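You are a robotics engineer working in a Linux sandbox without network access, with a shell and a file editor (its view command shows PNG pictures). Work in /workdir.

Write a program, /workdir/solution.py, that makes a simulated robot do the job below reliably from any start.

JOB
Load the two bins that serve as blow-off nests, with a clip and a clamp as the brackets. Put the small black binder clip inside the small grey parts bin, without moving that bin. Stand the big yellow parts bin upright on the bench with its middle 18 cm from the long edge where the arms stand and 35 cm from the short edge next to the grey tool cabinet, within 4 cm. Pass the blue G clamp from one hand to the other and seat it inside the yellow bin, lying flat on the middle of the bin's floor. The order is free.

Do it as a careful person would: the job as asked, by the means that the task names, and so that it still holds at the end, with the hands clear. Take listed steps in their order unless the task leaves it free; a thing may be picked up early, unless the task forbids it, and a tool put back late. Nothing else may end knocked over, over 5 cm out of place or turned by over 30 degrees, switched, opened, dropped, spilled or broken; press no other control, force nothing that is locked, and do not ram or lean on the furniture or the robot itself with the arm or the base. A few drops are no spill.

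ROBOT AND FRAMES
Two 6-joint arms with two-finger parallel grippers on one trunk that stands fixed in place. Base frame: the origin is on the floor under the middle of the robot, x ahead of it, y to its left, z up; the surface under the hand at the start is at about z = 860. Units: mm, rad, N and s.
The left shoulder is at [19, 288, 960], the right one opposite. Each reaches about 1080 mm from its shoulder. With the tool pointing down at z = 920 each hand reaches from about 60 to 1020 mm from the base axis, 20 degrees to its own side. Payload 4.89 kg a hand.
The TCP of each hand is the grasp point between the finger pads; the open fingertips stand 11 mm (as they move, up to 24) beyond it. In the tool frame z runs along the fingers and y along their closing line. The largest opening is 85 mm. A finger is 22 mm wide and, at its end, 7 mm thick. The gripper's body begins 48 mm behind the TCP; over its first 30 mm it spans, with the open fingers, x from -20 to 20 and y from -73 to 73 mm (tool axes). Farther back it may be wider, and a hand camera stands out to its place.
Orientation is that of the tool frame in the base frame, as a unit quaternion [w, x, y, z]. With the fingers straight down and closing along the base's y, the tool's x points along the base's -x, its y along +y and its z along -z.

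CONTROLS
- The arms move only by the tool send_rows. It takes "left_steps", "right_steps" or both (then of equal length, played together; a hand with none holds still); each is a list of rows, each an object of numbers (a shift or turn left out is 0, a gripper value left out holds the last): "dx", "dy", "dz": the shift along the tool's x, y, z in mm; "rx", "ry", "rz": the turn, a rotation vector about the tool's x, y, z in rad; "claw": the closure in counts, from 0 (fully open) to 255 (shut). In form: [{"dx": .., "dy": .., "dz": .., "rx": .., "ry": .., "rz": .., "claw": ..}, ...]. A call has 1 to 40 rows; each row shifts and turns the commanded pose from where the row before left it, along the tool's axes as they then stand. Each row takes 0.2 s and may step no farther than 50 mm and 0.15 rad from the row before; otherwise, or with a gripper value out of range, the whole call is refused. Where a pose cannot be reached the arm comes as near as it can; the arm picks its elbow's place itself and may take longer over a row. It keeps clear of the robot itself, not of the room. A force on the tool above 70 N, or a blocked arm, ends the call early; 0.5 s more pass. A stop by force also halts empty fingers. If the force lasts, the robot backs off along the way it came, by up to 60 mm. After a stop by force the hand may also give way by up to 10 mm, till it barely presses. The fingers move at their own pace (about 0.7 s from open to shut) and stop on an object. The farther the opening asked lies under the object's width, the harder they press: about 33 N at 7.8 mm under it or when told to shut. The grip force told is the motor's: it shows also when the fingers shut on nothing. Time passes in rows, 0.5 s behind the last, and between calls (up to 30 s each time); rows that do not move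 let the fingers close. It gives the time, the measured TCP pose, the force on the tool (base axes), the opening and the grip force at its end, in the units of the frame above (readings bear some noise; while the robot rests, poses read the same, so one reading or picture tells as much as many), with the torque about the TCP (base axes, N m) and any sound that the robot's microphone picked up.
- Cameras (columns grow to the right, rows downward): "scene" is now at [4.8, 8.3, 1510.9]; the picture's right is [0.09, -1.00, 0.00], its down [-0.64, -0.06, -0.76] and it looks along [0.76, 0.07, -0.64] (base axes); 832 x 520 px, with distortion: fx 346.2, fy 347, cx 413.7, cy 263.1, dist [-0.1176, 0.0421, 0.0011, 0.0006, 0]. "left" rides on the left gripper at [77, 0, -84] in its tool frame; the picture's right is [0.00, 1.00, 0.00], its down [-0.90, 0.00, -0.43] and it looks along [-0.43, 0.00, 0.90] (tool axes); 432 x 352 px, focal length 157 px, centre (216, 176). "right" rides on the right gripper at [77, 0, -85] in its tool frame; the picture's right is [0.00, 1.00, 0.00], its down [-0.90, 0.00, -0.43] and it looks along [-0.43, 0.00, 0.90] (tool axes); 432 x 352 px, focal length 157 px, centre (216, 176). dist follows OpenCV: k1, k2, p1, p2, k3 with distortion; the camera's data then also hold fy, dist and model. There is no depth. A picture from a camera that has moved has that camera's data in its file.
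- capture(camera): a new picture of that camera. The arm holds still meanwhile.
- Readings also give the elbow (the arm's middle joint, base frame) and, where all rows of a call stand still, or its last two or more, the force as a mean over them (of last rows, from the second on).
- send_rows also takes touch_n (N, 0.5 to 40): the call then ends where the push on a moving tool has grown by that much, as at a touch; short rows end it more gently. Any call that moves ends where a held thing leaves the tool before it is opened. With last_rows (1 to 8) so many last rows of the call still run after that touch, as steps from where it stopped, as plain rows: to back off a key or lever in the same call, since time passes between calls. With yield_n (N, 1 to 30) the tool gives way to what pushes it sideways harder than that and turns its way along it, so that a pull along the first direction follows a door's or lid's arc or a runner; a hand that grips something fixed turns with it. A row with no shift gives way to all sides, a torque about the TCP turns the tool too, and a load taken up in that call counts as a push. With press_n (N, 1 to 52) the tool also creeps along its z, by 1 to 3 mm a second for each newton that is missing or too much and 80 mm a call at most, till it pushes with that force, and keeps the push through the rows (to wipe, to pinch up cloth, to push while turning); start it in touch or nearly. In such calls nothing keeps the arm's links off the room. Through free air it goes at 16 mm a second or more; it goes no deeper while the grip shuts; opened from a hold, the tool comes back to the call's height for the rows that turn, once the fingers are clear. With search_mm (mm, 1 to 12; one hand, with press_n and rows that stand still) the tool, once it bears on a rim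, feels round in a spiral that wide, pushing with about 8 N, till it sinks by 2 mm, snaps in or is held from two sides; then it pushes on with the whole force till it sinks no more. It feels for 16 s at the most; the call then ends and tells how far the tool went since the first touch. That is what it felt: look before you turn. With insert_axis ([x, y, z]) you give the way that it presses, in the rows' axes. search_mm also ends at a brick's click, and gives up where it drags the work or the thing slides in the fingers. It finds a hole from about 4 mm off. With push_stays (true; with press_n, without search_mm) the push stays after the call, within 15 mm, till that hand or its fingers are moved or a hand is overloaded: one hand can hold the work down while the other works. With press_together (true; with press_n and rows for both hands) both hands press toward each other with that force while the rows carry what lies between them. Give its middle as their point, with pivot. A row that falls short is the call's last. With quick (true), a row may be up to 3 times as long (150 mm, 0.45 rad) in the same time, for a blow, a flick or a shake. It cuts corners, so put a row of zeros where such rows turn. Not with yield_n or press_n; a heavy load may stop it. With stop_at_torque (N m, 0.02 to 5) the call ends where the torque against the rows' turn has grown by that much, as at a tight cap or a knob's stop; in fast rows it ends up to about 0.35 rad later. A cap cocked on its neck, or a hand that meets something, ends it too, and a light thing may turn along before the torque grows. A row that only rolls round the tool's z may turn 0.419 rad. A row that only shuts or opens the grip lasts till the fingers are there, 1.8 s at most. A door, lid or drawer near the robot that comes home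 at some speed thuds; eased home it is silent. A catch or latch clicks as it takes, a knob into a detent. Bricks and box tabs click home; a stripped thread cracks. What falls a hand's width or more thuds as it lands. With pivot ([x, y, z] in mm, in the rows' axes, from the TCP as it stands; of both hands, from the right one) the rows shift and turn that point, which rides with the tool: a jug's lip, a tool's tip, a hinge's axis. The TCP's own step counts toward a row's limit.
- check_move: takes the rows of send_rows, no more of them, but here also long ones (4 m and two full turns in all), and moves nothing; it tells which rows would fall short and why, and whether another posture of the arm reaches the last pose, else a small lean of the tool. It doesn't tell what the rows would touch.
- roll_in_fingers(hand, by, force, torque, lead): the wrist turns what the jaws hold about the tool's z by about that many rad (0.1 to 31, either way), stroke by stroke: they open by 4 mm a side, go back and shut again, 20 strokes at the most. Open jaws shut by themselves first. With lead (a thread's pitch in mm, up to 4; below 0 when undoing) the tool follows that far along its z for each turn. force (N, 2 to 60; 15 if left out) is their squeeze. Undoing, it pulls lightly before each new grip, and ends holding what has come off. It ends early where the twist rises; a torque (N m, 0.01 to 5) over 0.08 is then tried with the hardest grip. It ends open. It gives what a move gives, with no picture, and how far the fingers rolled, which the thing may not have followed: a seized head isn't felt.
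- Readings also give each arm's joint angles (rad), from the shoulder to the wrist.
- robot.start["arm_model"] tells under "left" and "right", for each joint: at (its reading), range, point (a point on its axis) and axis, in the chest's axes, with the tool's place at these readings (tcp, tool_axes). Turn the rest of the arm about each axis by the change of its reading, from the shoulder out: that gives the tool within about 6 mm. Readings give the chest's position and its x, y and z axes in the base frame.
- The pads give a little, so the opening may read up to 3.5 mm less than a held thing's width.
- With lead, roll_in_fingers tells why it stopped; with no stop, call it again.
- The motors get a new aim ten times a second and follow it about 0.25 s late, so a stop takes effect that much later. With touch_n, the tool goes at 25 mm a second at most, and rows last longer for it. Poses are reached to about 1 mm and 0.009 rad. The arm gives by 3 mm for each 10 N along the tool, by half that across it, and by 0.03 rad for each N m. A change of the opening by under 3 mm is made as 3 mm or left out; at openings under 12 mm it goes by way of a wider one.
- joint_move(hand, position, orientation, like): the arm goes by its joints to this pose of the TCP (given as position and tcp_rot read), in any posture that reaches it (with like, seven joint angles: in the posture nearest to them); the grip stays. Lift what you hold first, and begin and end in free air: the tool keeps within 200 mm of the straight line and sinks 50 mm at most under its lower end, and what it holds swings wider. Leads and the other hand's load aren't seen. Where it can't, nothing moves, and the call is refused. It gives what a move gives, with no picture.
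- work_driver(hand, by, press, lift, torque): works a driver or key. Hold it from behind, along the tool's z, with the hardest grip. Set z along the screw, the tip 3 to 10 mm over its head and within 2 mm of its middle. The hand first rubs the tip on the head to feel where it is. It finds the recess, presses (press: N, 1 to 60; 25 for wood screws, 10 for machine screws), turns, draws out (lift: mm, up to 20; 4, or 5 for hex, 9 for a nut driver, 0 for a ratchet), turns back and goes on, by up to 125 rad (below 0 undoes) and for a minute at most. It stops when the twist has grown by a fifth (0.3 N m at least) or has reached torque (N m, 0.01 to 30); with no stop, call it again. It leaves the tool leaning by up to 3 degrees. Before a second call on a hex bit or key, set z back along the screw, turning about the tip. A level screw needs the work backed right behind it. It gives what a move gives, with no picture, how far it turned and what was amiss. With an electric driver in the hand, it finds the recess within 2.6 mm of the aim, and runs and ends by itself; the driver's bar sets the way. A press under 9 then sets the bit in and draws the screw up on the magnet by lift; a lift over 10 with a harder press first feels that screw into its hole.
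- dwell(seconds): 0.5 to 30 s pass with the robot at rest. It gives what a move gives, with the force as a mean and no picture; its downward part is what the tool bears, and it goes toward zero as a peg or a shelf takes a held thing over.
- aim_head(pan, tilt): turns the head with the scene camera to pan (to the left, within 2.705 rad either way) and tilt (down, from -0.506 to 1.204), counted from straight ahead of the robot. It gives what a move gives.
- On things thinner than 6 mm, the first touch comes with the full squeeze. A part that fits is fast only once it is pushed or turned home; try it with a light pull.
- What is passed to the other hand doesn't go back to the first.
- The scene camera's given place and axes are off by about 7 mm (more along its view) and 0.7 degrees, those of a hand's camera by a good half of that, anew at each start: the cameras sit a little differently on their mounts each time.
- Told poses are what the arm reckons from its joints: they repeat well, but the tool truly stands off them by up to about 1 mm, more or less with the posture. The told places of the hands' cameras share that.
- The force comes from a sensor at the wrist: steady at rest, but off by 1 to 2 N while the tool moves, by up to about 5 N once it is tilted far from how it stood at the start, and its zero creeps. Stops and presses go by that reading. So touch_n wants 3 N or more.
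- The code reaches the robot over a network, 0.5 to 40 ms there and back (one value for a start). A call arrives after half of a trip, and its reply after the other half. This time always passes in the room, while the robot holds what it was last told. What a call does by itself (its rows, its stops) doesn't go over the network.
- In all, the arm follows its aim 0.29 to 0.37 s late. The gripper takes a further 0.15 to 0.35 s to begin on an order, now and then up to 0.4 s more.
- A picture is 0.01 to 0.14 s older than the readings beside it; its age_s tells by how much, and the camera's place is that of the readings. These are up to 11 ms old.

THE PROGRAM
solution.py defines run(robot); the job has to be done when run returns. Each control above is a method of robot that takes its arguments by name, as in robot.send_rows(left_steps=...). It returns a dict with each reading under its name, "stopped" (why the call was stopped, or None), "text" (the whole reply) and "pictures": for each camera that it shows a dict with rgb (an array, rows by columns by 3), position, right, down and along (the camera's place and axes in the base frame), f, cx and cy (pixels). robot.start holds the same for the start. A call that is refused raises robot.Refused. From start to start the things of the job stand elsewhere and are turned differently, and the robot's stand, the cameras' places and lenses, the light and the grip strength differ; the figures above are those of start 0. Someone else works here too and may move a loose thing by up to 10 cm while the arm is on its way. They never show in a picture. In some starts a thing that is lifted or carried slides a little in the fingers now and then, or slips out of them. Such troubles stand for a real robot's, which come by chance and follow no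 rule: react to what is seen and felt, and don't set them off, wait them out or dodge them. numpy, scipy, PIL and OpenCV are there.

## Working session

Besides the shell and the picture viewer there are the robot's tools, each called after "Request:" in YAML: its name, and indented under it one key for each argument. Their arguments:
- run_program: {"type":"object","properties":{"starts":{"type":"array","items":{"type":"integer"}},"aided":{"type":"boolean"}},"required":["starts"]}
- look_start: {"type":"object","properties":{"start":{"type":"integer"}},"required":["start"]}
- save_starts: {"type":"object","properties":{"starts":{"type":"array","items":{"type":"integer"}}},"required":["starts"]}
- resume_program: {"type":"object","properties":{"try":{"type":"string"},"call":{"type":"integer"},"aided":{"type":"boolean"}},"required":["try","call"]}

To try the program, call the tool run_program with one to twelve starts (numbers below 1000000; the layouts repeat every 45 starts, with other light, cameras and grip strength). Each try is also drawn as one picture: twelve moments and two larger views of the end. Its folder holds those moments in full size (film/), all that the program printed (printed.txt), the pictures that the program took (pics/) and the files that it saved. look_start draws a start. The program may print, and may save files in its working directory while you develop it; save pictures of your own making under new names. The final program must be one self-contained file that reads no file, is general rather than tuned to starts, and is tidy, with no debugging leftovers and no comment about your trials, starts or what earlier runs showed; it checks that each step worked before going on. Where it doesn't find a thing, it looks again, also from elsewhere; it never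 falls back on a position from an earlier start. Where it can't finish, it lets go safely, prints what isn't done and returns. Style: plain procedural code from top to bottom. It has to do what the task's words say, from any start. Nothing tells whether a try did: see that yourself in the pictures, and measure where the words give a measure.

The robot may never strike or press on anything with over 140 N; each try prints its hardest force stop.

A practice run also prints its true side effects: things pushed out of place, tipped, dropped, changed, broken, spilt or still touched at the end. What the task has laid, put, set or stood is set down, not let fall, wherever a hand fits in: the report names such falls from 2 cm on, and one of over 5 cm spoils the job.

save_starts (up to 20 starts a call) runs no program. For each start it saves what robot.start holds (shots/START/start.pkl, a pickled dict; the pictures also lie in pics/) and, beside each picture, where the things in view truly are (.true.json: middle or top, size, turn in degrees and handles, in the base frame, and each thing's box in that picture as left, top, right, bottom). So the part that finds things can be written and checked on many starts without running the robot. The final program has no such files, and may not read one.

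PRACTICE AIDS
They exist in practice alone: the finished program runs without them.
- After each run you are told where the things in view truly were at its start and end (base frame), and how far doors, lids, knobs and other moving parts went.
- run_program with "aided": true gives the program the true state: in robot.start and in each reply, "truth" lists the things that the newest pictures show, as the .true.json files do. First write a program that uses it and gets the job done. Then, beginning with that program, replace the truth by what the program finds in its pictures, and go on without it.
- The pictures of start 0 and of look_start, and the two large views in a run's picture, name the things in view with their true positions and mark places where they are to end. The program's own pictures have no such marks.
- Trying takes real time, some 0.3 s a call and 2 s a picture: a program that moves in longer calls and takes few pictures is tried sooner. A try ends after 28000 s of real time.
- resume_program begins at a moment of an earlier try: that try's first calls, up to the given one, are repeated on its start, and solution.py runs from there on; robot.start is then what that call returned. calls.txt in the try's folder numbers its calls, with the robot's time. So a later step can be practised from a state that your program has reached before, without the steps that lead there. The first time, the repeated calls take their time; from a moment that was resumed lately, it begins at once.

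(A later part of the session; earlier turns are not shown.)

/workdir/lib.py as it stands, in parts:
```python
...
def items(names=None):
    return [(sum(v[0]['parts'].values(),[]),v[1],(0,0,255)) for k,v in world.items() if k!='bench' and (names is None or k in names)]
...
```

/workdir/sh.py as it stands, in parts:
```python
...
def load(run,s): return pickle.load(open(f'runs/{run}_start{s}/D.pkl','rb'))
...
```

Request:
run_program:
  starts: [30,31,32,33,34,35,36,37,38,39]
  aided: false

```text
start 30: the program ran to its end; ended at 404 s after 172 calls; force stops 0; side effects: none; picture: runs/020_start30/film.png
truly, at the start (base frame, mm): binder clip middle [520.0, -52.0, 868.0], turned 26.0 degrees; parts bin middle [804.0, -197.0, 897.0], turned 175.0 degrees; parts bin middle [490.0, -170.0, 922.0], turned -90.0 degrees; workbench front strip top [460.0, 550.0, 860.0], turned -90.0 degrees; g clamp middle [425.0, 399.0, 873.0], turned -176.0 degrees; small hex key middle [642.0, 169.0, 861.0], turned -75.0 degrees; blue disc right wing middle [646.0, 198.0, 861.0], turned to -0.0 degrees (shut 0.0, open 50.0); blue scoring disc middle [651.0, 231.0, 861.0], turned -50.0 degrees; blue disc right tip middle [669.0, 190.0, 861.0], turned to -0.0 degrees (shut 0.0, open 50.0); blue disc left tip middle [689.0, 206.0, 861.0], turned to -0.0 degrees (shut 0.0, open 50.0); yellow disc left tip middle [630.0, -34.0, 861.0], turned to -0.0 degrees (shut 0.0, open 50.0); tommy bar middle [695.0, 80.0, 863.0], turned 8.0 degrees; blue disc left wing middle [685.0, 231.0, 861.0], turned to -0.0 degrees (shut 0.0, open 50.0); yellow disc right tip middle [655.0, -25.0, 861.0], turned to -0.0 degrees (shut 0.0, open 50.0); yellow disc left wing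 middle [626.0, -59.0, 861.0], turned to -0.0 degrees (shut 0.0, open 50.0)
truly, at the end (base frame, mm): parts bin middle [804.0, -197.0, 897.0], turned 175.0 degrees; parts bin middle [507.0, 48.0, 923.0], turned 0.0 degrees; workbench front strip top [460.0, 550.0, 860.0], turned -90.0 degrees; g clamp middle [506.0, 48.0, 877.0], turned -90.0 degrees
truly, parts that move: blue disc right wing turns from 0 (shut) to 50 (open) degrees: -0 at the start, -0 to -0 on the way, -0 at the end; blue disc right tip turns from 0 (shut) to 50 (open) degrees: -0 at the start, -0 to -0 on the way, -0 at the end; blue disc left tip turns from 0 (shut) to 50 (open) degrees: -0 at the start, -0 to -0 on the way, -0 at the end; yellow disc left tip turns from 0 (shut) to 50 (open) degrees: -0 at the start, -0 to 0.9 on the way, -0 at the end; blue disc left wing turns from 0 (shut) to 50 (open) degrees: -0 at the start, -0 to -0 on the way, -0 at the end; yellow disc right tip turns from 0 (shut) to 50 (open) degrees: -0 at the start, -0 to -0 on the way, -0 at the end; yellow disc left wing turns from 0 (shut) to 50 (open) degrees: -0 at the start, -0 to -0 on the way, -0 at the end; hand wheel turns from 0 (shut) to 360 (open) degrees: -0 at the start, -0 to -0 on the way, -0 at the end

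start 31: the program ran to its end; ended at 427 s after 191 calls; force stops 0; side effects: none; picture: runs/020_start31/film.png
truly, at the start (base frame, mm): binder clip middle [472.0, 76.0, 868.0], turned 178.0 degrees; parts bin middle [729.0, -238.0, 897.0], turned 62.0 degrees; parts bin middle [518.0, -134.0, 922.0], turned -8.0 degrees; workbench front strip top [460.0, 550.0, 860.0], turned -90.0 degrees; g clamp middle [515.0, 474.0, 873.0], turned -93.0 degrees; small hex key middle [641.0, 169.0, 861.0], turned -75.0 degrees; blue disc right wing middle [645.0, 199.0, 861.0], turned to -0.0 degrees (shut 0.0, open 50.0); blue scoring disc middle [651.0, 232.0, 861.0], turned -50.0 degrees; blue disc right tip middle [669.0, 190.0, 861.0], turned to -0.0 degrees (shut 0.0, open 50.0); blue disc left wing middle [685.0, 231.0, 861.0], turned to -0.0 degrees (shut 0.0, open 50.0); blue disc left tip middle [689.0, 206.0, 861.0], turned to -0.0 degrees (shut 0.0, open 50.0); tommy bar middle [695.0, 80.0, 863.0], turned 8.0 degrees; hand wheel middle [868.0, 275.0, 982.0], turned to -0.0 degrees (shut 0.0, open 360.0); yellow disc left wing middle [626.0, -59.0, 861.0], turned to -0.0 degrees (shut 0.0, open 50.0); yellow disc left tip middle [630.0, -34.0, 861.0], turned to -0.0 degrees (shut 0.0, open 50.0); yellow scoring disc middle [657.0, -70.0, 861.0], turned 110.0 degrees
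truly, at the end (base frame, mm): binder clip middle [756.0, -262.0, 872.0], turned 162.0 degrees; parts bin middle [729.0, -238.0, 897.0], turned 62.0 degrees; parts bin middle [507.0, 50.0, 923.0], turned 0.0 degrees; workbench front strip top [460.0, 550.0, 860.0], turned -90.0 degrees; g clamp middle [502.0, 50.0, 877.0], turned -90.0 degrees
truly, parts that move: blue disc right wing turns from 0 (shut) to 50 (open) degrees: -0 at the start, -0 to -0 on the way, -0 at the end; blue disc right tip turns from 0 (shut) to 50 (open) degrees: -0 at the start, -0 to -0 on the way, -0 at the end; blue disc left wing turns from 0 (shut) to 50 (open) degrees: -0 at the start, -0 to -0 on the way, -0 at the end; blue disc left tip turns from 0 (shut) to 50 (open) degrees: -0 at the start, -0 to -0 on the way, -0 at the end; hand wheel turns from 0 (shut) to 360 (open) degrees: -0 at the start, -0 to -0 on the way, -0 at the end; yellow disc left wing turns from 0 (shut) to 50 (open) degrees: -0 at the start, -0 to -0 on the way, -0 at the end; yellow disc left tip turns from 0 (shut) to 50 (open) degrees: -0 at the start, -0 to -0 on the way, -0 at the end; yellow disc right tip turns from 0 (shut) to 50 (open) degrees: -0 at the start, -0 to -0 on the way, -0 at the end

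start 32: the program ran to its end; ended at 320 s after 138 calls; force stops 0; side effects: none; picture: runs/020_start32/film.png
truly, at the start (base frame, mm): binder clip middle [421.0, 36.0, 868.0], turned 56.0 degrees; parts bin middle [779.0, -233.0, 897.0], turned 155.0 degrees; parts bin middle [479.0, -152.0, 922.0], turned 126.0 degrees; workbench front strip top [460.0, 500.0, 860.0], turned -90.0 degrees; g clamp middle [413.0, 245.0, 873.0], turned 172.0 degrees; blue disc right wing middle [645.0, 148.0, 861.0], turned to -0.0 degrees (shut 0.0, open 50.0); small hex key middle [642.0, 119.0, 861.0], turned -75.0 degrees; blue scoring disc middle [651.0, 181.0, 861.0], turned -50.0 degrees; yellow disc left wing middle [626.0, -109.0, 861.0], turned to -0.0 degrees (shut 0.0, open 50.0); yellow disc left tip middle [630.0, -84.0, 861.0], turned to -0.0 degrees (shut 0.0, open 50.0); blue disc right tip middle [669.0, 140.0, 861.0], turned to -0.0 degrees (shut 0.0, open 50.0); yellow scoring disc middle [657.0, -120.0, 861.0], turned 110.0 degrees; blue disc left wing middle [685.0, 181.0, 861.0], turned to -0.0 degrees (shut 0.0, open 50.0); blue disc left tip middle [689.0, 156.0, 861.0], turned to -0.0 degrees (shut 0.0, open 50.0)
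truly, at the end (base frame, mm): binder clip middle [783.0, -197.0, 872.0], turned 50.0 degrees; parts bin middle [779.0, -233.0, 897.0], turned 155.0 degrees; parts bin middle [510.0, 0.0, 923.0], turned 0.0 degrees; workbench front strip top [460.0, 500.0, 860.0], turned -90.0 degrees; g clamp middle [507.0, 3.0, 877.0], turned -90.0 degrees; yellow disc left wing middle [626.0, -109.0, 861.0], turned to -0.0 degrees (shut 0.0, open 50.0); yellow scoring disc middle [657.0, -120.0, 861.0], turned 110.0 degrees
truly, parts that move: blue disc right wing turns from 0 (shut) to 50 (open) degrees: -0 at the start, -0 to -0 on the way, -0 at the end; yellow disc left wing turns from 0 (shut) to 50 (open) degrees: -0 at the start, -0 to -0 on the way, -0 at the end; yellow disc left tip turns from 0 (shut) to 50 (open) degrees: -0 at the start, -0 to -0 on the way, -0 at the end; blue disc right tip turns from 0 (shut) to 50 (open) degrees: -0 at the start, -0 to -0 on the way, -0 at the end; blue disc left wing turns from 0 (shut) to 50 (open) degrees: -0 at the start, -0 to -0 on the way, -0 at the end; blue disc left tip turns from 0 (shut) to 50 (open) degrees: -0 at the start, -0 to -0 on the way, -0 at the end; hand wheel turns from 0 (shut) to 360 (open) degrees: -0 at the start, -0 to -0 on the way, -0 at the end; right anvil wheel turns from 0 (shut) to 360 (open) degrees: -0 at the start, -0 to -0 on the way, -0 at the end

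start 33: the program ran to its end; ended at 372 s after 161 calls; force stops 0; side effects: none; picture: runs/020_start33/film.png
truly, at the start (base frame, mm): binder clip middle [567.0, 140.0, 868.0], turned 40.0 degrees; parts bin middle [727.0, -255.0, 897.0], turned -14.0 degrees; parts bin middle [428.0, -161.0, 922.0], turned -168.0 degrees; workbench front strip top [460.0, 500.0, 860.0], turned -90.0 degrees; g clamp middle [446.0, 283.0, 873.0], turned -90.0 degrees
truly, at the end (base frame, mm): binder clip middle [713.0, -289.0, 872.0], turned 90.0 degrees; parts bin middle [727.0, -255.0, 897.0], turned -14.0 degrees; parts bin middle [509.0, 0.0, 923.0], turned 0.0 degrees; workbench front strip top [460.0, 500.0, 860.0], turned -90.0 degrees; g clamp middle [505.0, 2.0, 877.0], turned -90.0 degrees; yellow disc left wing middle [626.0, -109.0, 861.0], turned to -0.0 degrees (shut 0.0, open 50.0); yellow scoring disc middle [657.0, -120.0, 861.0], turned 110.0 degrees
truly, parts that move: yellow disc left wing turns from 0 (shut) to 50 (open) degrees: -0 at the start, -0 to -0 on the way, -0 at the end; blue disc right wing turns from 0 (shut) to 50 (open) degrees: -0 at the start, -0 to -0 on the way, -0 at the end; blue disc right tip turns from 0 (shut) to 50 (open) degrees: -0 at the start, -0 to -0 on the way, -0 at the end; blue disc left wing turns from 0 (shut) to 50 (open) degrees: -0 at the start, -0 to -0 on the way, -0 at the end; blue disc left tip turns from 0 (shut) to 50 (open) degrees: -0 at the start, -0 to -0 on the way, -0 at the end; hand wheel turns from 0 (shut) to 360 (open) degrees: -0 at the start, -0 to -0 on the way, -0 at the end; right anvil wheel turns from 0 (shut) to 360 (open) degrees: -0 at the start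, -0 to -0 on the way, -0 at the end; yellow disc left tip turns from 0 (shut) to 50 (open) degrees: -0 at the start, -0 to -0 on the way, -0 at the end

start 34: the program ran to its end; ended at 422 s after 176 calls; force stops 0; side effects: none; picture: runs/020_start34/film.png
truly, at the start (base frame, mm): binder clip middle [433.0, 214.0, 868.0], turned -136.0 degrees; parts bin middle [812.0, -265.0, 897.0], turned -178.0 degrees; parts bin middle [523.0, -197.0, 922.0], turned -121.0 degrees; workbench front strip top [510.0, 500.0, 860.0], turned -90.0 degrees; g clamp middle [613.0, 450.0, 873.0], turned 44.0 degrees
truly, at the end (base frame, mm): binder clip middle [839.0, -213.0, 889.0], turned -74.0 degrees; parts bin middle [812.0, -265.0, 897.0], turned -178.0 degrees; parts bin middle [557.0, 0.0, 923.0], turned 0.0 degrees; workbench front strip top [510.0, 500.0, 860.0], turned -90.0 degrees; g clamp middle [554.0, -1.0, 877.0], turned -90.0 degrees
truly, parts that move: blue disc right wing turns from 0 (shut) to 50 (open) degrees: -0 at the start, -0 to -0 on the way, -0 at the end; blue disc right tip turns from 0 (shut) to 50 (open) degrees: -0 at the start, -0 to -0 on the way, -0 at the end; blue disc left wing turns from 0 (shut) to 50 (open) degrees: -0 at the start, -0 to -0 on the way, -0 at the end; blue disc left tip turns from 0 (shut) to 50 (open) degrees: -0 at the start, -0 to -0 on the way, -0 at the end; yellow disc left tip turns from 0 (shut) to 50 (open) degrees: -0 at the start, -0 to -0 on the way, -0 at the end; hand wheel turns from 0 (shut) to 360 (open) degrees: -0 at the start, -0 to -0 on the way, -0 at the end; right anvil wheel turns from 0 (shut) to 360 (open) degrees: -0 at the start, -0 to -0 on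 the way, -0 at the end; yellow disc right tip turns from 0 (shut) to 50 (open) degrees: -0 at the start, -0 to -0 on the way, -0 at the end

start 35: the program ran to its end; ended at 316 s after 138 calls; force stops 0; side effects: none; picture: runs/020_start35/film.png
truly, at the start (base frame, mm): binder clip middle [577.0, 134.0, 868.0], turned -66.0 degrees; parts bin middle [806.0, -263.0, 897.0], turned -115.0 degrees; parts bin middle [504.0, -81.0, 922.0], turned -60.0 degrees; workbench front strip top [510.0, 500.0, 860.0], turned -90.0 degrees; g clamp middle [569.0, 300.0, 873.0], turned -50.0 degrees; yellow disc left wing middle [676.0, -109.0, 861.0], turned to -0.0 degrees (shut 0.0, open 50.0); blue scoring disc middle [701.0, 181.0, 861.0], turned -50.0 degrees; blue disc right wing middle [695.0, 148.0, 861.0], turned to -0.0 degrees (shut 0.0, open 50.0); yellow scoring disc middle [707.0, -120.0, 861.0], turned 110.0 degrees; yellow disc left tip middle [680.0, -84.0, 861.0], turned to -0.0 degrees (shut 0.0, open 50.0); small hex key middle [692.0, 119.0, 861.0], turned -75.0 degrees; blue disc right tip middle [719.0, 140.0, 861.0], turned to -0.0 degrees (shut 0.0, open 50.0); blue disc left wing middle [735.0, 181.0, 861.0], turned to -0.0 degrees (shut 0.0, open 50.0); yellow disc right tip middle [705.0, -75.0, 861.0], turned to -0.0 degrees (shut 0.0, open 50.0); blue disc left tip middle [739.0, 156.0, 861.0], turned to -0.0 degrees (shut 0.0, open 50.0); yellow disc right wing middle [724.0, -91.0, 861.0], turned to -0.0 degrees (shut 0.0, open 50.0)
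truly, at the end (base frame, mm): binder clip middle [777.0, -243.0, 872.0], turned -18.0 degrees; parts bin middle [806.0, -263.0, 897.0], turned -115.0 degrees; parts bin middle [557.0, 0.0, 923.0], turned 0.0 degrees; workbench front strip top [510.0, 500.0, 860.0], turned -90.0 degrees; g clamp middle [552.0, 1.0, 877.0], turned -90.0 degrees
truly, parts that move: yellow disc left wing turns from 0 (shut) to 50 (open) degrees: -0 at the start, -0 to -0 on the way, -0 at the end; blue disc right wing turns from 0 (shut) to 50 (open) degrees: -0 at the start, -0 to -0 on the way, -0 at the end; yellow disc left tip turns from 0 (shut) to 50 (open) degrees: -0 at the start, -0 to -0 on the way, -0 at the end; blue disc right tip turns from 0 (shut) to 50 (open) degrees: -0 at the start, -0 to -0 on the way, -0 at the end; blue disc left wing turns from 0 (shut) to 50 (open) degrees: -0 at the start, -0 to -0 on the way, -0 at the end; yellow disc right tip turns from 0 (shut) to 50 (open) degrees: -0 at the start, -0 to -0 on the way, -0 at the end; blue disc left tip turns from 0 (shut) to 50 (open) degrees: -0 at the start, -0 to -0 on the way, -0 at the end; yellow disc right wing turns from 0 (shut) to 50 (open) degrees: -0 at the start, -0 to -0 on the way, -0 at the end

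start 36: the program ran to its end; ended at 315 s after 138 calls; force stops 0; side effects: none; picture: runs/020_start36/film.png
truly, at the start (base frame, mm): binder clip middle [307.0, -35.0, 868.0], turned -90.0 degrees; parts bin middle [696.0, -228.0, 897.0], turned 51.0 degrees; parts bin middle [399.0, -191.0, 922.0], turned 55.0 degrees; workbench front strip top [410.0, 550.0, 860.0], turned -90.0 degrees; g clamp middle [531.0, 452.0, 873.0], turned -171.0 degrees
truly, at the end (base frame, mm): binder clip middle [717.0, -263.0, 872.0], turned 162.0 degrees; parts bin middle [696.0, -228.0, 897.0], turned 51.0 degrees; parts bin middle [459.0, 53.0, 923.0], turned 0.0 degrees; workbench front strip top [410.0, 550.0, 860.0], turned -90.0 degrees; g clamp middle [456.0, 52.0, 877.0], turned -90.0 degrees; left anvil wheel middle [750.0, 689.0, 912.0], turned to -0.0 degrees (shut 0.0, open 360.0); plain shaft middle [750.0, 550.0, 912.0], turned to -0.0 degrees (shut 0.0, open 360.0); grooved roller middle [750.0, 541.0, 912.0], turned to -0.0 degrees (shut 0.0, open 360.0); roller sleeve middle [750.0, 541.0, 912.0], slid to 0.0 (shut 0.0, open 55.0)
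truly, parts that move: blue disc right wing turns from 0 (shut) to 50 (open) degrees: -0 at the start, -0 to -0 on the way, -0 at the end; blue disc right tip turns from 0 (shut) to 50 (open) degrees: -0 at the start, -0 to -0 on the way, -0 at the end; blue disc left wing turns from 0 (shut) to 50 (open) degrees: -0 at the start, -0 to -0 on the way, -0 at the end; blue disc left tip turns from 0 (shut) to 50 (open) degrees: -0 at the start, -0 to -0 on the way, -0 at the end; hand wheel turns from 0 (shut) to 360 (open) degrees: -0 at the start, -0 to -0 on the way, -0 at the end; yellow disc right tip turns from 0 (shut) to 50 (open) degrees: -0 at the start, -0 to -0 on the way, -0 at the end; yellow disc left tip turns from 0 (shut) to 50 (open) degrees: -0 at the start, -0 to -0 on the way, -0 at the end; yellow disc right wing turns from 0 (shut) to 50 (open) degrees: -0 at the start, -0 to -0 on the way, -0 at the end

start 37: the program ran to its end; ended at 317 s after 138 calls; force stops 0; side effects: none; picture: runs/020_start37/film.png
truly, at the start (base frame, mm): binder clip middle [451.0, 137.0, 868.0], turned 112.0 degrees; parts bin middle [758.0, -263.0, 897.0], turned -25.0 degrees; parts bin middle [499.0, -179.0, 922.0], turned 155.0 degrees; workbench front strip top [460.0, 500.0, 860.0], turned -90.0 degrees; g clamp middle [541.0, 398.0, 873.0], turned -87.0 degrees; yellow disc left wing middle [626.0, -109.0, 861.0], turned to -0.0 degrees (shut 0.0, open 50.0); yellow scoring disc middle [657.0, -120.0, 861.0], turned 110.0 degrees; yellow disc left tip middle [630.0, -84.0, 861.0], turned to -0.0 degrees (shut 0.0, open 50.0); yellow disc right wing middle [674.0, -91.0, 861.0], turned to -0.0 degrees (shut 0.0, open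 50.0); yellow disc right tip middle [655.0, -75.0, 861.0], turned to -0.0 degrees (shut 0.0, open 50.0)
truly, at the end (base frame, mm): binder clip middle [742.0, -295.0, 872.0], turned 65.0 degrees; parts bin middle [758.0, -263.0, 897.0], turned -25.0 degrees; parts bin middle [508.0, 2.0, 923.0], turned 0.0 degrees; workbench front strip top [460.0, 500.0, 860.0], turned -90.0 degrees; g clamp middle [504.0, -1.0, 877.0], turned -90.0 degrees; yellow disc left wing middle [626.0, -109.0, 861.0], turned to -0.0 degrees (shut 0.0, open 50.0); light test card middle [635.0, 830.0, 860.0], its own corners [[608.0, 873.0, 860.0], [614.0, 783.0, 860.0], [662.0, 787.0, 860.0], [656.0, 876.0, 860.0]], 100% lying open; yellow scoring disc middle [657.0, -120.0, 861.0], turned 110.0 degrees
truly, parts that move: yellow disc left wing turns from 0 (shut) to 50 (open) degrees: -0 at the start, -0 to -0 on the way, -0 at the end; yellow disc left tip turns from 0 (shut) to 50 (open) degrees: -0 at the start, -0 to -0 on the way, -0 at the end; yellow disc right wing turns from 0 (shut) to 50 (open) degrees: -0 at the start, -0 to -0 on the way, -0 at the end; yellow disc right tip turns from 0 (shut) to 50 (open) degrees: -0 at the start, -0 to -0 on the way, -0 at the end; blue disc right wing turns from 0 (shut) to 50 (open) degrees: -0 at the start, -0 to -0 on the way, -0 at the end; blue disc right tip turns from 0 (shut) to 50 (open) degrees: -0 at the start, -0 to -0 on the way, -0 at the end; blue disc left wing turns from 0 (shut) to 50 (open) degrees: -0 at the start, -0 to -0 on the way, -0 at the end; blue disc left tip turns from 0 (shut) to 50 (open) degrees: -0 at the start, -0 to -0 on the way, -0 at the end

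start 38: the program ran to its end; ended at 376 s after 158 calls; force stops 0; side effects: none; picture: runs/020_start38/film.png
truly, at the start (base frame, mm): binder clip middle [436.0, 79.0, 868.0], turned -178.0 degrees; parts bin middle [813.0, -246.0, 897.0], turned -104.0 degrees; parts bin middle [476.0, -119.0, 922.0], turned -71.0 degrees; workbench front strip top [510.0, 500.0, 860.0], turned -90.0 degrees; g clamp middle [550.0, 394.0, 873.0], turned -13.0 degrees
truly, at the end (base frame, mm): binder clip middle [779.0, -230.0, 872.0], turned -4.0 degrees; parts bin middle [813.0, -246.0, 897.0], turned -104.0 degrees; parts bin middle [555.0, -2.0, 923.0], turned 0.0 degrees; workbench front strip top [510.0, 500.0, 860.0], turned -90.0 degrees; g clamp middle [549.0, -4.0, 877.0], turned -89.0 degrees
truly, parts that move: blue disc right wing turns from 0 (shut) to 50 (open) degrees: -0 at the start, -0 to -0 on the way, -0 at the end; blue disc right tip turns from 0 (shut) to 50 (open) degrees: -0 at the start, -0 to -0 on the way, -0 at the end; blue disc left wing turns from 0 (shut) to 50 (open) degrees: -0 at the start, -0 to -0 on the way, -0 at the end; blue disc left tip turns from 0 (shut) to 50 (open) degrees: -0 at the start, -0 to -0 on the way, -0 at the end; hand wheel turns from 0 (shut) to 360 (open) degrees: -0 at the start, -0 to -0 on the way, -0 at the end; right anvil wheel turns from 0 (shut) to 360 (open) degrees: -0 at the start, -0 to -0 on the way, -0 at the end; yellow disc left tip turns from 0 (shut) to 50 (open) degrees: -0 at the start, -0 to -0 on the way, -0 at the end; yellow disc right tip turns from 0 (shut) to 50 (open) degrees: -0 at the start, -0 to -0 on the way, -0 at the end

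start 39: the program ran to its end; ended at 345 s after 153 calls; force stops 0; side effects: none; picture: runs/020_start39/film.png
truly, at the start (base frame, mm): binder clip middle [482.0, -17.0, 868.0], turned 151.0 degrees; parts bin middle [775.0, -263.0, 897.0], turned 0.0 degrees; parts bin middle [371.0, -249.0, 922.0], turned -5.0 degrees; workbench front strip top [410.0, 500.0, 860.0], turned -90.0 degrees; g clamp middle [532.0, 365.0, 873.0], turned 160.0 degrees; small hex key middle [591.0, 119.0, 861.0], turned -75.0 degrees; blue disc right wing middle [595.0, 149.0, 861.0], turned to -0.0 degrees (shut 0.0, open 50.0); blue scoring disc middle [601.0, 182.0, 861.0], turned -50.0 degrees; blue disc right tip middle [619.0, 140.0, 861.0], turned to -0.0 degrees (shut 0.0, open 50.0); blue disc left wing middle [635.0, 181.0, 861.0], turned to -0.0 degrees (shut 0.0, open 50.0); blue disc left tip middle [639.0, 156.0, 861.0], turned to -0.0 degrees (shut 0.0, open 50.0); yellow disc left wing middle [576.0, -109.0, 861.0], turned to -0.0 degrees (shut 0.0, open 50.0); yellow scoring disc middle [607.0, -120.0, 861.0], turned 110.0 degrees; tommy bar middle [645.0, 30.0, 863.0], turned 8.0 degrees; yellow disc left tip middle [580.0, -84.0, 861.0], turned to -0.0 degrees (shut 0.0, open 50.0)
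truly, at the end (base frame, mm): parts bin middle [775.0, -263.0, 897.0], turned 0.0 degrees; parts bin middle [459.0, -1.0, 923.0], turned 0.0 degrees; workbench front strip top [410.0, 500.0, 860.0], turned -90.0 degrees; g clamp middle [456.0, -2.0, 877.0], turned -90.0 degrees; yellow disc left wing middle [576.0, -109.0, 861.0], turned to -0.0 degrees (shut 0.0, open 50.0); yellow scoring disc middle [607.0, -120.0, 861.0], turned 110.0 degrees; left anvil wheel middle [750.0, 640.0, 912.0], turned to -0.0 degrees (shut 0.0, open 360.0); yellow disc left tip middle [580.0, -84.0, 861.0], turned to -0.0 degrees (shut 0.0, open 50.0); plain shaft middle [750.0, 500.0, 912.0], turned to -0.0 degrees (shut 0.0, open 360.0); yellow disc right wing middle [624.0, -91.0, 861.0], turned to -0.0 degrees (shut 0.0, open 50.0); grooved roller middle [750.0, 492.0, 912.0], turned to -0.0 degrees (shut 0.0, open 360.0); roller sleeve middle [750.0, 491.0, 912.0], slid to 0.0 (shut 0.0, open 55.0)
truly, parts that move: blue disc right wing turns from 0 (shut) to 50 (open) degrees: -0 at the start, -0 to -0 on the way, -0 at the end; blue disc right tip turns from 0 (shut) to 50 (open) degrees: -0 at the start, -0 to -0 on the way, -0 at the end; blue disc left wing turns from 0 (shut) to 50 (open) degrees: -0 at the start, -0 to -0 on the way, -0 at the end; blue disc left tip turns from 0 (shut) to 50 (open) degrees: -0 at the start, -0 to -0 on the way, -0 at the end; yellow disc left wing turns from 0 (shut) to 50 (open) degrees: -0 at the start, -0 to -0 on the way, -0 at the end; yellow disc left tip turns from 0 (shut) to 50 (open) degrees: -0 at the start, -0 to -0 on the way, -0 at the end; yellow disc right wing turns from 0 (shut) to 50 (open) degrees: -0 at the start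, -0 to -0 on the way, -0 at the end; hand wheel turns from 0 (shut) to 360 (open) degrees: -0 at the start, -0 to -0 on the way, -0 at the end
```

```bash
cd /workdir && cp solution.py final_v1.py
wc -c runs/020_start*/printed.txt; ls runs/020_start34/pics | tr '\n' ' ' | cut -c1-900; echo; grep -v "send_rows$\|capture$" runs/020_start34/calls.txt | head -5; cat runs/020_start34/pics/$(ls runs/020_start34/pics | grep json | tail -1) | cut -c1-500
```

```text
0 runs/020_start30/printed.txt
0 runs/020_start31/printed.txt
0 runs/020_start32/printed.txt
0 runs/020_start33/printed.txt
0 runs/020_start34/printed.txt
0 runs/020_start35/printed.txt
0 runs/020_start36/printed.txt
0 runs/020_start37/printed.txt
0 runs/020_start38/printed.txt
0 runs/020_start39/printed.txt
0 total
000_left.json 000_left.png 000_right.json 000_right.png 000_scene.json 000_scene.png 003_left.json 003_left.png 007_left.json 007_left.png 012_left.json 012_left.png 015_left.json 015_left.png 019_right.json 019_right.png 021_right.json 021_right.png 024_right.json 024_right.png 026_right.json 026_right.png 029_right.json 029_right.png 033_left.json 033_left.png 039_right.json 039_right.png 041_right.json 041_right.png 045_right.json 045_right.png 048_right.json 048_right.png 051_left.json 051_left.png 055_right.json 055_right.png 059_right.json 059_right.png 061_right.json 061_right.png 077_right.json 077_right.png 081_left.json 081_left.png 084_left.json 084_left.png 086_left.json 086_left.png 103_left.json 103_left.png 106_right.json 106_right.png 109_right.json 109_right.png 111_right.json 111_right.png 127_right.json 127_right.png 131_left.json 131_left.png 134_left.json 134_left.pn

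{"position": [519.9, -20.6, 1188.8], "right": [-0.5051, 0.8631, -0.005], "down": [0.7795, 0.4586, 0.4269], "along": [0.3707, 0.2118, -0.9043], "f": 157.0, "cx": 216.0, "cy": 176.0, "age_s": 0.032}
```

View /workdir/runs/020_start34/film.png

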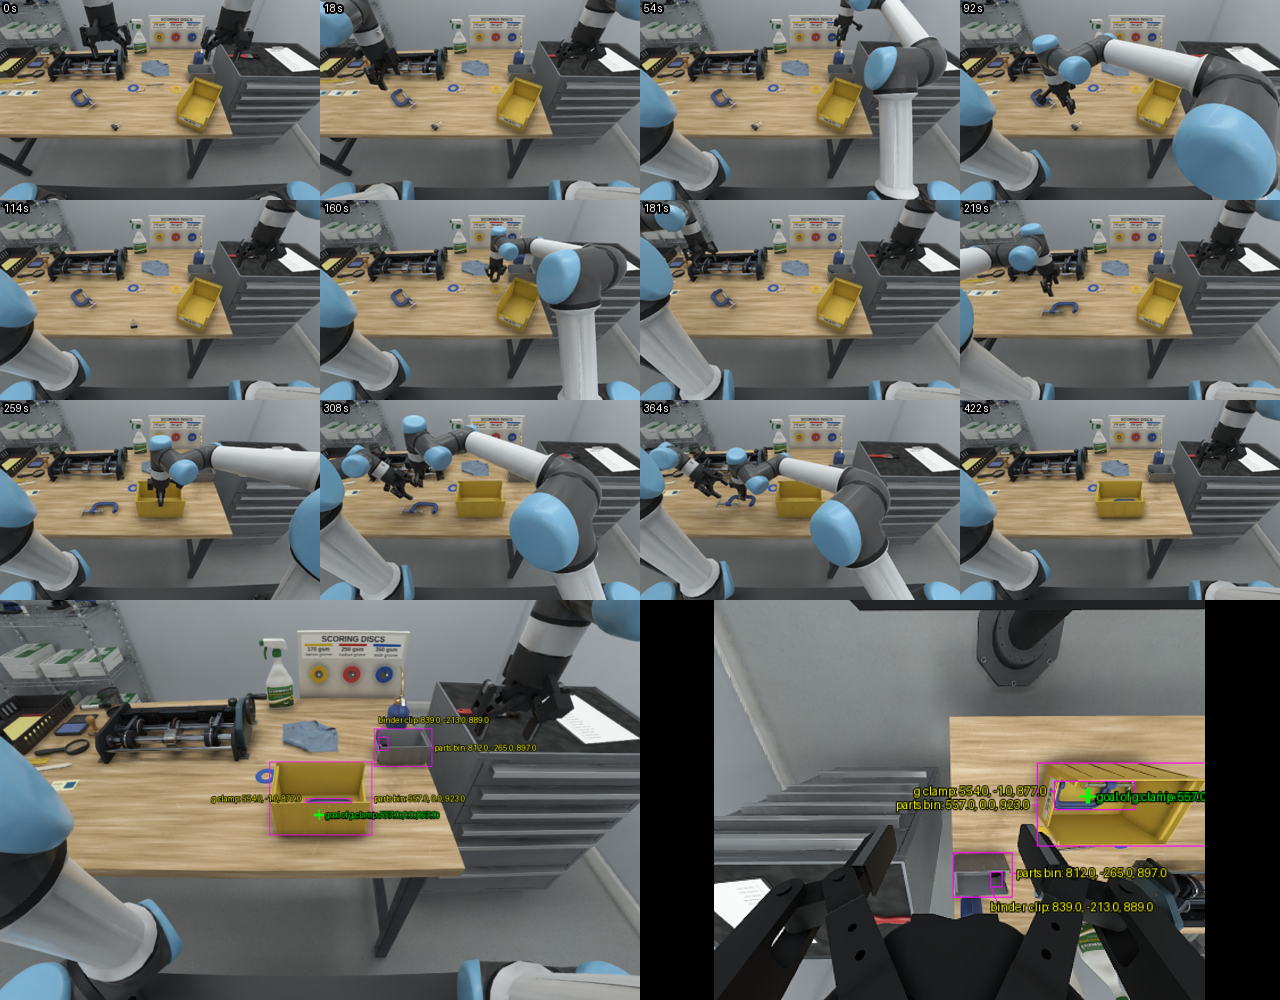

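```bash
cd /workdir && cat > q18.py <<'E'
import sys,glob,json,numpy as np,cv2
run=sys.argv[1]; G=dict((int(a.split(':')[0]),tuple(map(float,a.split(':')[1].split(',')))) for a in sys.argv[2:])
tiles=[]
for s,(x,y) in G.items():
    best=None
    for f in sorted(glob.glob(f'runs/{run}_start{s}/pics/*_right.json')):
        if 'true' in f: continue
        j=json.load(open(f))
        if np.hypot(j['position'][0]-x,j['position'][1]-y)<110: best=(f,j)
    f,j=best; R=np.array([j['right'],j['down'],j['along']]); l=R@(np.array([x,y,880])-j['position']); u,v=(j['f']*l[:2]/l[2]+[j['cx'],j['cy']]).astype(int)
    im=cv2.copyMakeBorder(cv2.imread(f[:-4]+'png'),60,60,60,60,0)[v:v+120,u:u+120]
    im=cv2.resize(im,(300,300),interpolation=cv2.INTER_CUBIC); im=np.clip(im*1.4,0,255).astype('uint8'); cv2.putText(im,'%d %s'%(s,f.split('/')[-1][:3]),(5,18),0,0.6,(0,0,255),2); tiles.append(im)
while len(tiles)%5: tiles.append(tiles[0]*0)
cv2.imwrite('o.png',np.vstack([np.hstack(tiles[i:i+5]) for i in range(0,len(tiles),5)]))
E
python3 q18.py 020 30:804,-197 31:729,-238 32:779,-233 33:727,-255 34:812,-265 35:806,-263 36:696,-228 37:758,-263 38:813,-246 39:775,-263
```

```text
(no output)
```

View /workdir/o.png

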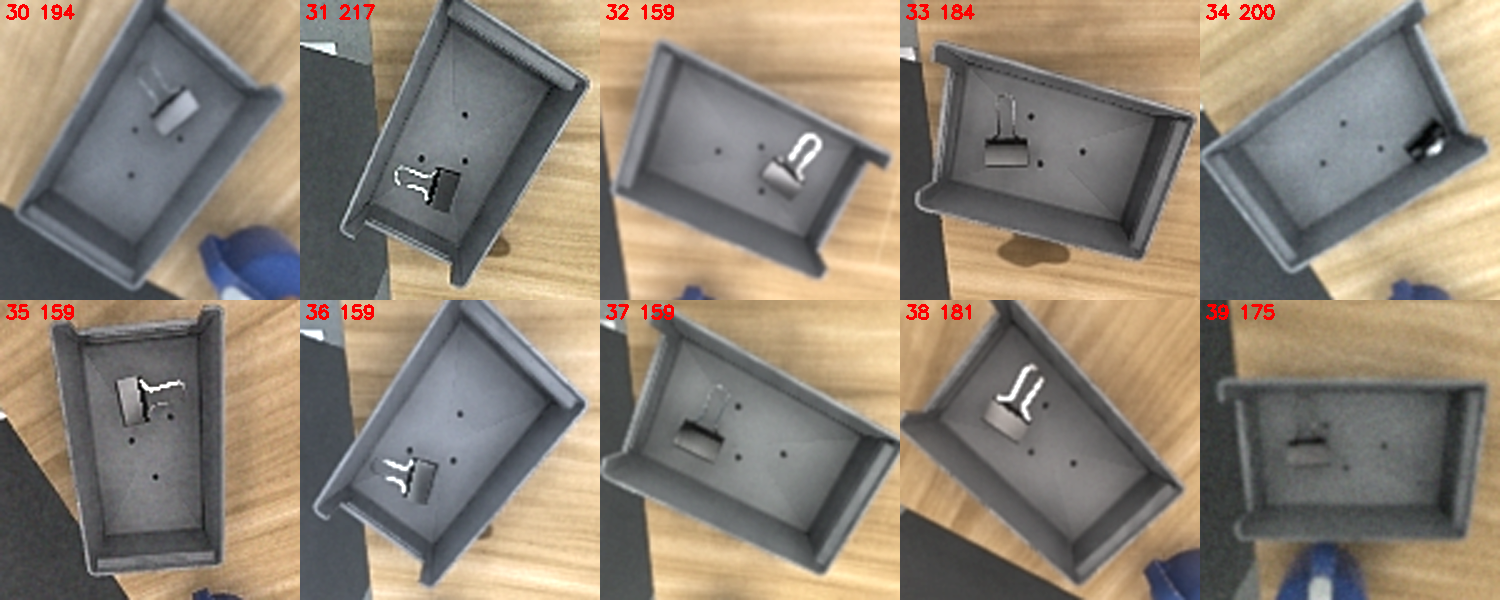

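```bash
cd /workdir; for s in 32 30 31 33 34 38 39; do echo -n "$s: "; python3 - $s <<'E'
import sys,glob,json
s=sys.argv[1]; out=[]
for f in sorted(glob.glob(f'runs/020_start{s}/pics/*.json'))[11:]:
    j=json.load(open(f)); p=j['position']; n=f.split('/')[-1]
    out.append('%s%s(%d,%d,%d)'%(n[:3],n[4].upper(),p[0]/10,p[1]/10,(p[2]-860)/10))
print(' '.join(out))
E
done; sed -n 52,68p runs/020_start34/calls.txt | tr '\n' ';'
```

```text
32: 029R(74,-23,32) 031R(39,0,32) 035R(36,7,24) 038R(37,7,15) 047R(73,-15,22) 059R(74,-23,32) 063L(37,24,32) 067L(32,24,23) 069L(33,24,14) 086L(45,32,32) 090R(44,-17,32) 092R(37,-13,33) 094R(37,-13,25) 111R(47,-1,32) 114L(45,32,32) 118L(50,44,16) 120L(50,44,7) 127L(50,44,9) 128R(49,17,26) 135L(49,49,15) 136R(51,20,14) 144R(51,-12,25) 155R(47,-1,32) 157R(47,-1,32) 159R(73,-23,32) 161R(47,-1,32) 163R(47,-1,32) 165R(47,-1,32)
30: 029R(78,-16,32) 031R(48,-8,32) 035R(53,-8,26) 038R(53,-8,18) 052R(78,-16,32) 054R(44,-16,32) 056R(50,-1,32) 060R(48,6,24) 062R(48,6,15) 071R(73,-13,22) 082R(78,-16,32) 085L(39,37,32) 088L(34,38,22) 091L(34,38,14) 107L(45,37,32) 110R(44,-16,32) 113R(41,-9,33) 115R(41,-9,25) 127R(46,-6,32) 130R(38,-5,33) 132R(38,-5,25) 148R(47,2,32) 151L(44,37,32) 154L(49,49,16) 157L(49,49,7) 163L(49,49,9) 164R(49,22,26) 171L(49,54,15) 172R(51,25,14) 180R(50,-7,25) 190R(47,2,32) 192R(46,2,32) 194R(78,-16,32) 197R(47,2,32) 199R(47,2,32) 201R(47,2,32)
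31: 029R(68,-23,32) 031R(43,7,32) 035R(46,16,24) 038R(47,16,15) 048R(78,-17,23) 060R(68,-23,32) 063L(48,45,32) 067L(52,39,23) 069L(52,39,14) 081L(48,45,32) 085L(52,39,22) 087L(52,39,14) 104L(45,38,32) 108R(48,-15,32) 110R(43,-20,33) 112R(43,-20,25) 125R(47,1,32) 127R(42,-9,33) 129R(42,-9,25) 145R(47,2,32) 148L(44,37,32) 152L(50,49,16) 154L(50,49,7) 171R(46,3,32) 174L(44,37,32) 178L(50,49,16) 180L(50,49,7) 187L(50,49,9) 188R(48,22,26) 194L(50,54,15) 195R(51,25,14) 203R(50,-6,25) 213R(47,2,32) 215R(46,2,32) 217R(68,-23,32) 220R(47,2,32) 222R(47,2,32) 224R(46,3,32)
33: 029R(69,-26,32) 031R(54,10,32) 035R(52,18,23) 038R(52,18,15) 047R(64,-28,21) 059R(68,-25,32) 063L(40,28,32) 067L(45,20,22) 069L(45,20,14) 086L(45,32,32) 090R(39,-18,32) 092R(48,-7,33) 094R(48,-7,25) 111R(47,-2,32) 114L(44,32,32) 118L(49,44,16) 120L(49,44,7) 137R(47,-2,32) 141L(45,32,32) 144L(50,45,16) 147L(50,45,8) 153L(50,45,9) 154R(48,18,26) 161L(50,50,15) 162R(51,20,14) 170R(51,-12,25) 180R(47,-2,32) 182R(46,-2,32) 184R(68,-25,32) 187R(47,-2,32) 189R(47,-2,32) 191R(47,-1,32)
34: 029R(79,-30,32) 033L(38,22,32) 039R(37,27,24) 041R(36,27,15) 045R(77,-24,32) 048R(48,-19,32) 051L(38,22,32) 055R(39,10,32) 059R(35,11,24) 061R(35,11,15) 077R(77,-24,32) 081L(57,42,32) 084L(55,40,22) 086L(55,40,14) 103L(49,32,32) 106R(48,-19,32) 109R(49,-9,33) 111R(49,-9,25) 127R(52,-2,32) 131L(49,32,32) 134L(54,44,16) 136L(54,44,7) 153R(52,-2,32) 157L(49,32,32) 160L(55,44,16) 162L(55,44,7) 169L(55,44,9) 170R(52,17,26) 177L(55,49,15) 178R(55,20,14) 185R(56,-12,25) 195R(52,-2,32) 197R(51,-2,32) 200R(77,-24,32) 202R(52,-2,32) 204R(52,-2,32) 206R(51,-2,32)
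38: 029R(79,-21,32) 031R(39,7,32) 035R(43,1,23) 038R(43,1,15) 053R(79,-21,32) 055R(43,-13,32) 058R(55,8,32) 062R(50,14,24) 064R(50,14,15) 073R(78,-17,22) 084R(79,-21,32) 087L(50,39,32) 091L(48,42,22) 093L(48,42,14) 110L(49,32,32) 113R(43,-13,32) 115R(37,-7,33) 118R(37,-7,25) 134R(52,-2,32) 137L(49,32,32) 140L(54,44,16) 143L(54,44,7) 149L(54,44,9) 150R(53,17,26) 157L(54,49,15) 158R(56,20,14) 166R(55,-12,25) 176R(51,-2,32) 178R(51,-2,32) 181R(79,-21,32) 183R(51,-2,32) 185R(51,-2,32) 187R(51,-2,32)
39: 029R(74,-26,32) 031R(45,-2,32) 035R(45,-7,24) 038R(45,-7,15) 047R(68,-31,21) 058R(73,-26,32) 062L(49,36,32) 066L(45,38,22) 068L(45,38,14) 085L(40,32,32) 089R(33,-24,32) 091R(29,-32,33) 094R(29,-31,25) 107R(39,-9,32) 109R(33,-20,33) 111R(33,-20,25) 127R(42,-2,32) 131L(39,32,32) 134L(44,44,16) 137L(44,44,7) 144L(44,44,9) 145R(43,17,26) 151L(44,49,15) 152R(46,20,14) 160R(46,-12,25) 170R(42,-2,32) 173R(42,-2,32) 175R(73,-26,32) 177R(42,-2,32) 179R(42,-2,32) 181R(42,-2,32)
52 160.1 s send_rows;53 162.2 s send_rows;54 164.6 s send_rows;55 165.9 s send_rows;56 167.8 s send_rows;57 170.8 s send_rows;58 171.7 s send_rows;59 173.2 s send_rows;60 175.4 s send_rows;61 175.5 s capture;62 179.0 s send_rows;63 181.5 s send_rows;64 181.5 s capture;65 183.7 s send_rows;66 185.6 s send_rows;67 185.6 s capture;68 190.4 s send_rows;
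```

```bash
cd /workdir; for r in 011 012 013 014 015 017 018; do echo -n "$r: runs $(ls -d runs/${r}_start* | wc -l) "; for k in "pass_clamp == False" "carry clip False" "carry clamp False" "carry yellow bin False"; do echo -n "| $k $(cat runs/${r}_start*/log.txt 2>/dev/null | grep -c "$k") "; done; echo; done; grep -h -B4 "pass_clamp == False" runs/01[1-8]_start*/log.txt | grep "move\|as_held" | cut -c1-160; for s in 31 33 34; do echo "-- $s"; python3 - $s <<'E'
import sys
s=sys.argv[1]; L=[l.split() for l in open(f'runs/020_start{s}/calls.txt')]
t=[float(l[1]) for l in L]; c=[i for i,l in enumerate(L) if l[3]=='capture']
for a,b in zip(c,c[1:]):
    if b-a>8: print(a+1,'%.0f'%t[a],[round(t[k+1]-t[k],1) for k in range(a,b-1)])
E
done | cut -c1-150
```

```text
011: runs 3 | pass_clamp == False 2 | carry clip False 1 | carry clamp False 0 | carry yellow bin False 0 
012: runs 8 | pass_clamp == False 0 | carry clip False 3 | carry clamp False 0 | carry yellow bin False 1 
013: runs 12 | pass_clamp == False 1 | carry clip False 2 | carry clamp False 1 | carry yellow bin False 2 
014: runs 7 | pass_clamp == False 1 | carry clip False 1 | carry clamp False 2 | carry yellow bin False 1 
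015: runs 6 | pass_clamp == False 0 | carry clip False 3 | carry clamp False 3 | carry yellow bin False 0 
017: runs 7 | pass_clamp == False 0 | carry clip False 0 | carry clamp False 0 | carry yellow bin False 1 
018: runs 3 | pass_clamp == False 2 | carry clip False 1 | carry clamp False 0 | carry yellow bin False 0 
  308 move left to (503,334,938|92) off [-0.4 -0.4 -1.2] 0deg w40.0 F[-0.4, 0.0, -0.3] stopped in row 10 (left hand): the held thing left the tool; the commande
  212 move right to (456,323,1105|-85) off [-3.  -0.3 -1.3] 0deg w41.6 F[0.7, 0.7, -0.9]  
  216 move left to (454,384,940|92) off [ -0.3   0.2 -16.7] 0deg w57.7 F[-0.4, -2.0, -2.7] stopped in row 7 (left hand): the held thing left the tool; the comma
  319 move left to (503,335,940|91) off [  0.1  -0.4 -22.9] 0deg w42.8 F[-0.3, 0.2, -0.2] stopped in row 7 (left hand): the held thing left the tool; the comman
  373 move left to (504,334,939|91) off [ 0.  -0.2 -2.7] 0deg w49.6 F[-0.5, 0.3, 0.6] stopped in row 10 (left hand): the held thing left the tool; the commanded
-- 31
37 107 [1.0, 4.7, 2.7, 1.7, 3.0, 2.1, 1.7, 4.1]
54 144 [4.3, 1.7, 1.9, 1.3, 2.1, 3.0, 2.1, 1.7, 2.7]
69 174 [4.4, 2.4, 2.0, 0.8, 0.9, 2.1, 1.9, 2.6, 1.9, 3.1, 2.7, 1.7, 3.4]
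90 217 [4.5, 1.9, 2.2, 2.8, 1.3, 1.7, 3.1, 0.8, 0.9, 2.7]
105 246 [4.4, 1.9, 1.9, 0.9, 0.8, 1.9, 1.9, 2.7, 1.6, 3.1, 0.9, 1.5, 2.6]
127 291 [4.6, 1.6, 4.1, 1.5, 2.2, 1.3, 0.9, 2.0, 3.1, 1.7, 1.7, 4.4, 1.5, 3.1]
171 386 [1.1, 6.6, 3.8, 1.7, 3.1, 2.2, 1.7, 3.3]
-- 33
37 107 [1.0, 4.7, 2.6, 1.7, 3.0, 2.1, 1.6, 2.1]
54 143 [4.4, 1.7, 1.9, 1.6, 0.9, 1.4, 1.9, 2.6, 1.7, 3.0, 2.7, 1.6, 3.5]
75 186 [4.4, 1.8, 2.2, 7.2, 0.9, 0.8, 1.9, 2.6, 2.1, 3.0, 0.9, 1.4, 2.7]
97 236 [4.5, 2.3, 3.8, 1.5, 2.1, 1.3, 0.8, 2.1, 3.0, 1.7, 1.6, 4.3, 1.4, 3.3]
141 331 [1.0, 6.6, 3.9, 1.4, 3.1, 2.2, 1.7, 3.2]
-- 34
48 147 [4.5, 1.8, 2.1, 4.9, 2.1, 2.4, 1.3, 1.9, 3.0, 0.9, 1.5, 2.2]
69 190 [4.4, 1.7, 2.2, 0.9, 0.8, 5.9, 1.9, 2.7, 2.5, 3.0, 2.5, 1.7, 3.5]
90 237 [4.4, 1.9, 2.2, 0.8, 0.9, 6.1, 1.8, 2.7, 1.7, 3.0, 0.9, 1.5, 2.7]
112 286 [4.5, 1.9, 3.8, 1.5, 2.9, 1.3, 0.9, 2.0, 3.1, 1.5, 1.6, 4.5, 1.5, 3.0]
156 381 [1.0, 6.7, 3.7, 1.7, 3.1, 2.2, 1.7, 3.3]
```

```bash
cd /workdir && cmp solution.py final_v1.py && echo same && wc -l solution.py && grep -nE "truth|open\(|pickle|imwrite|\.save\(|start [0-9]" solution.py; python3 -c "import ast;ast.parse(open('solution.py').read());print('ok')"; cat q18.py; ls
```

```text
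same
1067 solution.py
ok
import sys,glob,json,numpy as np,cv2
run=sys.argv[1]; G=dict((int(a.split(':')[0]),tuple(map(float,a.split(':')[1].split(',')))) for a in sys.argv[2:])
tiles=[]
for s,(x,y) in G.items():
    best=None
    for f in sorted(glob.glob(f'runs/{run}_start{s}/pics/*_right.json')):
        if 'true' in f: continue
        j=json.load(open(f))
        if np.hypot(j['position'][0]-x,j['position'][1]-y)<110: best=(f,j)
    f,j=best; R=np.array([j['right'],j['down'],j['along']]); l=R@(np.array([x,y,880])-j['position']); u,v=(j['f']*l[:2]/l[2]+[j['cx'],j['cy']]).astype(int)
    im=cv2.copyMakeBorder(cv2.imread(f[:-4]+'png'),60,60,60,60,0)[v:v+120,u:u+120]
    im=cv2.resize(im,(300,300),interpolation=cv2.INTER_CUBIC); im=np.clip(im*1.4,0,255).astype('uint8'); cv2.putText(im,'%d %s'%(s,f.split('/')[-1][:3]),(5,18),0,0.6,(0,0,255),2); tiles.append(im)
while len(tiles)%5: tiles.append(tiles[0]*0)
cv2.imwrite('o.png',np.vstack([np.hstack(tiles[i:i+5]) for i in range(0,len(tiles),5)]))
CLIP.pkl
E.pkl
M008.pkl
base.py
cal.py
cal2.py
chk.py
clear.py
dev.py
e1.py
e2.py
e3.py
exp.py
final_v1.py
geo.py
hook.py
job.py
job_v1.py
job_v2.py
lib.py
mc.py
mk.sh
mkh.py
mont.py
mot.py
mot_v1.py
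mot_v2.py
o.png
o1.png
o2.png
pics
q1.py
q10.py
q11.py
q12.py
q13.py
q14.py
q15.py
q16.py
q17.py
q18.py
q2.py
q3.py
q4.py
q5.py
q6.py
q7.py
q8.py
q9.py
rep.py
rl.py
runs
sh.py
shots
shp.py
shp_v1.py
shp_v2.py
solution.py
st1.py
start0
t1.py
t2.py
t3.py
t4.py
t5.py
t6.py
t7.py
t8.py
t9.py
tools_list.py
v
vis.py
vis0.py
vis_v1.py
vis_v2.py
```

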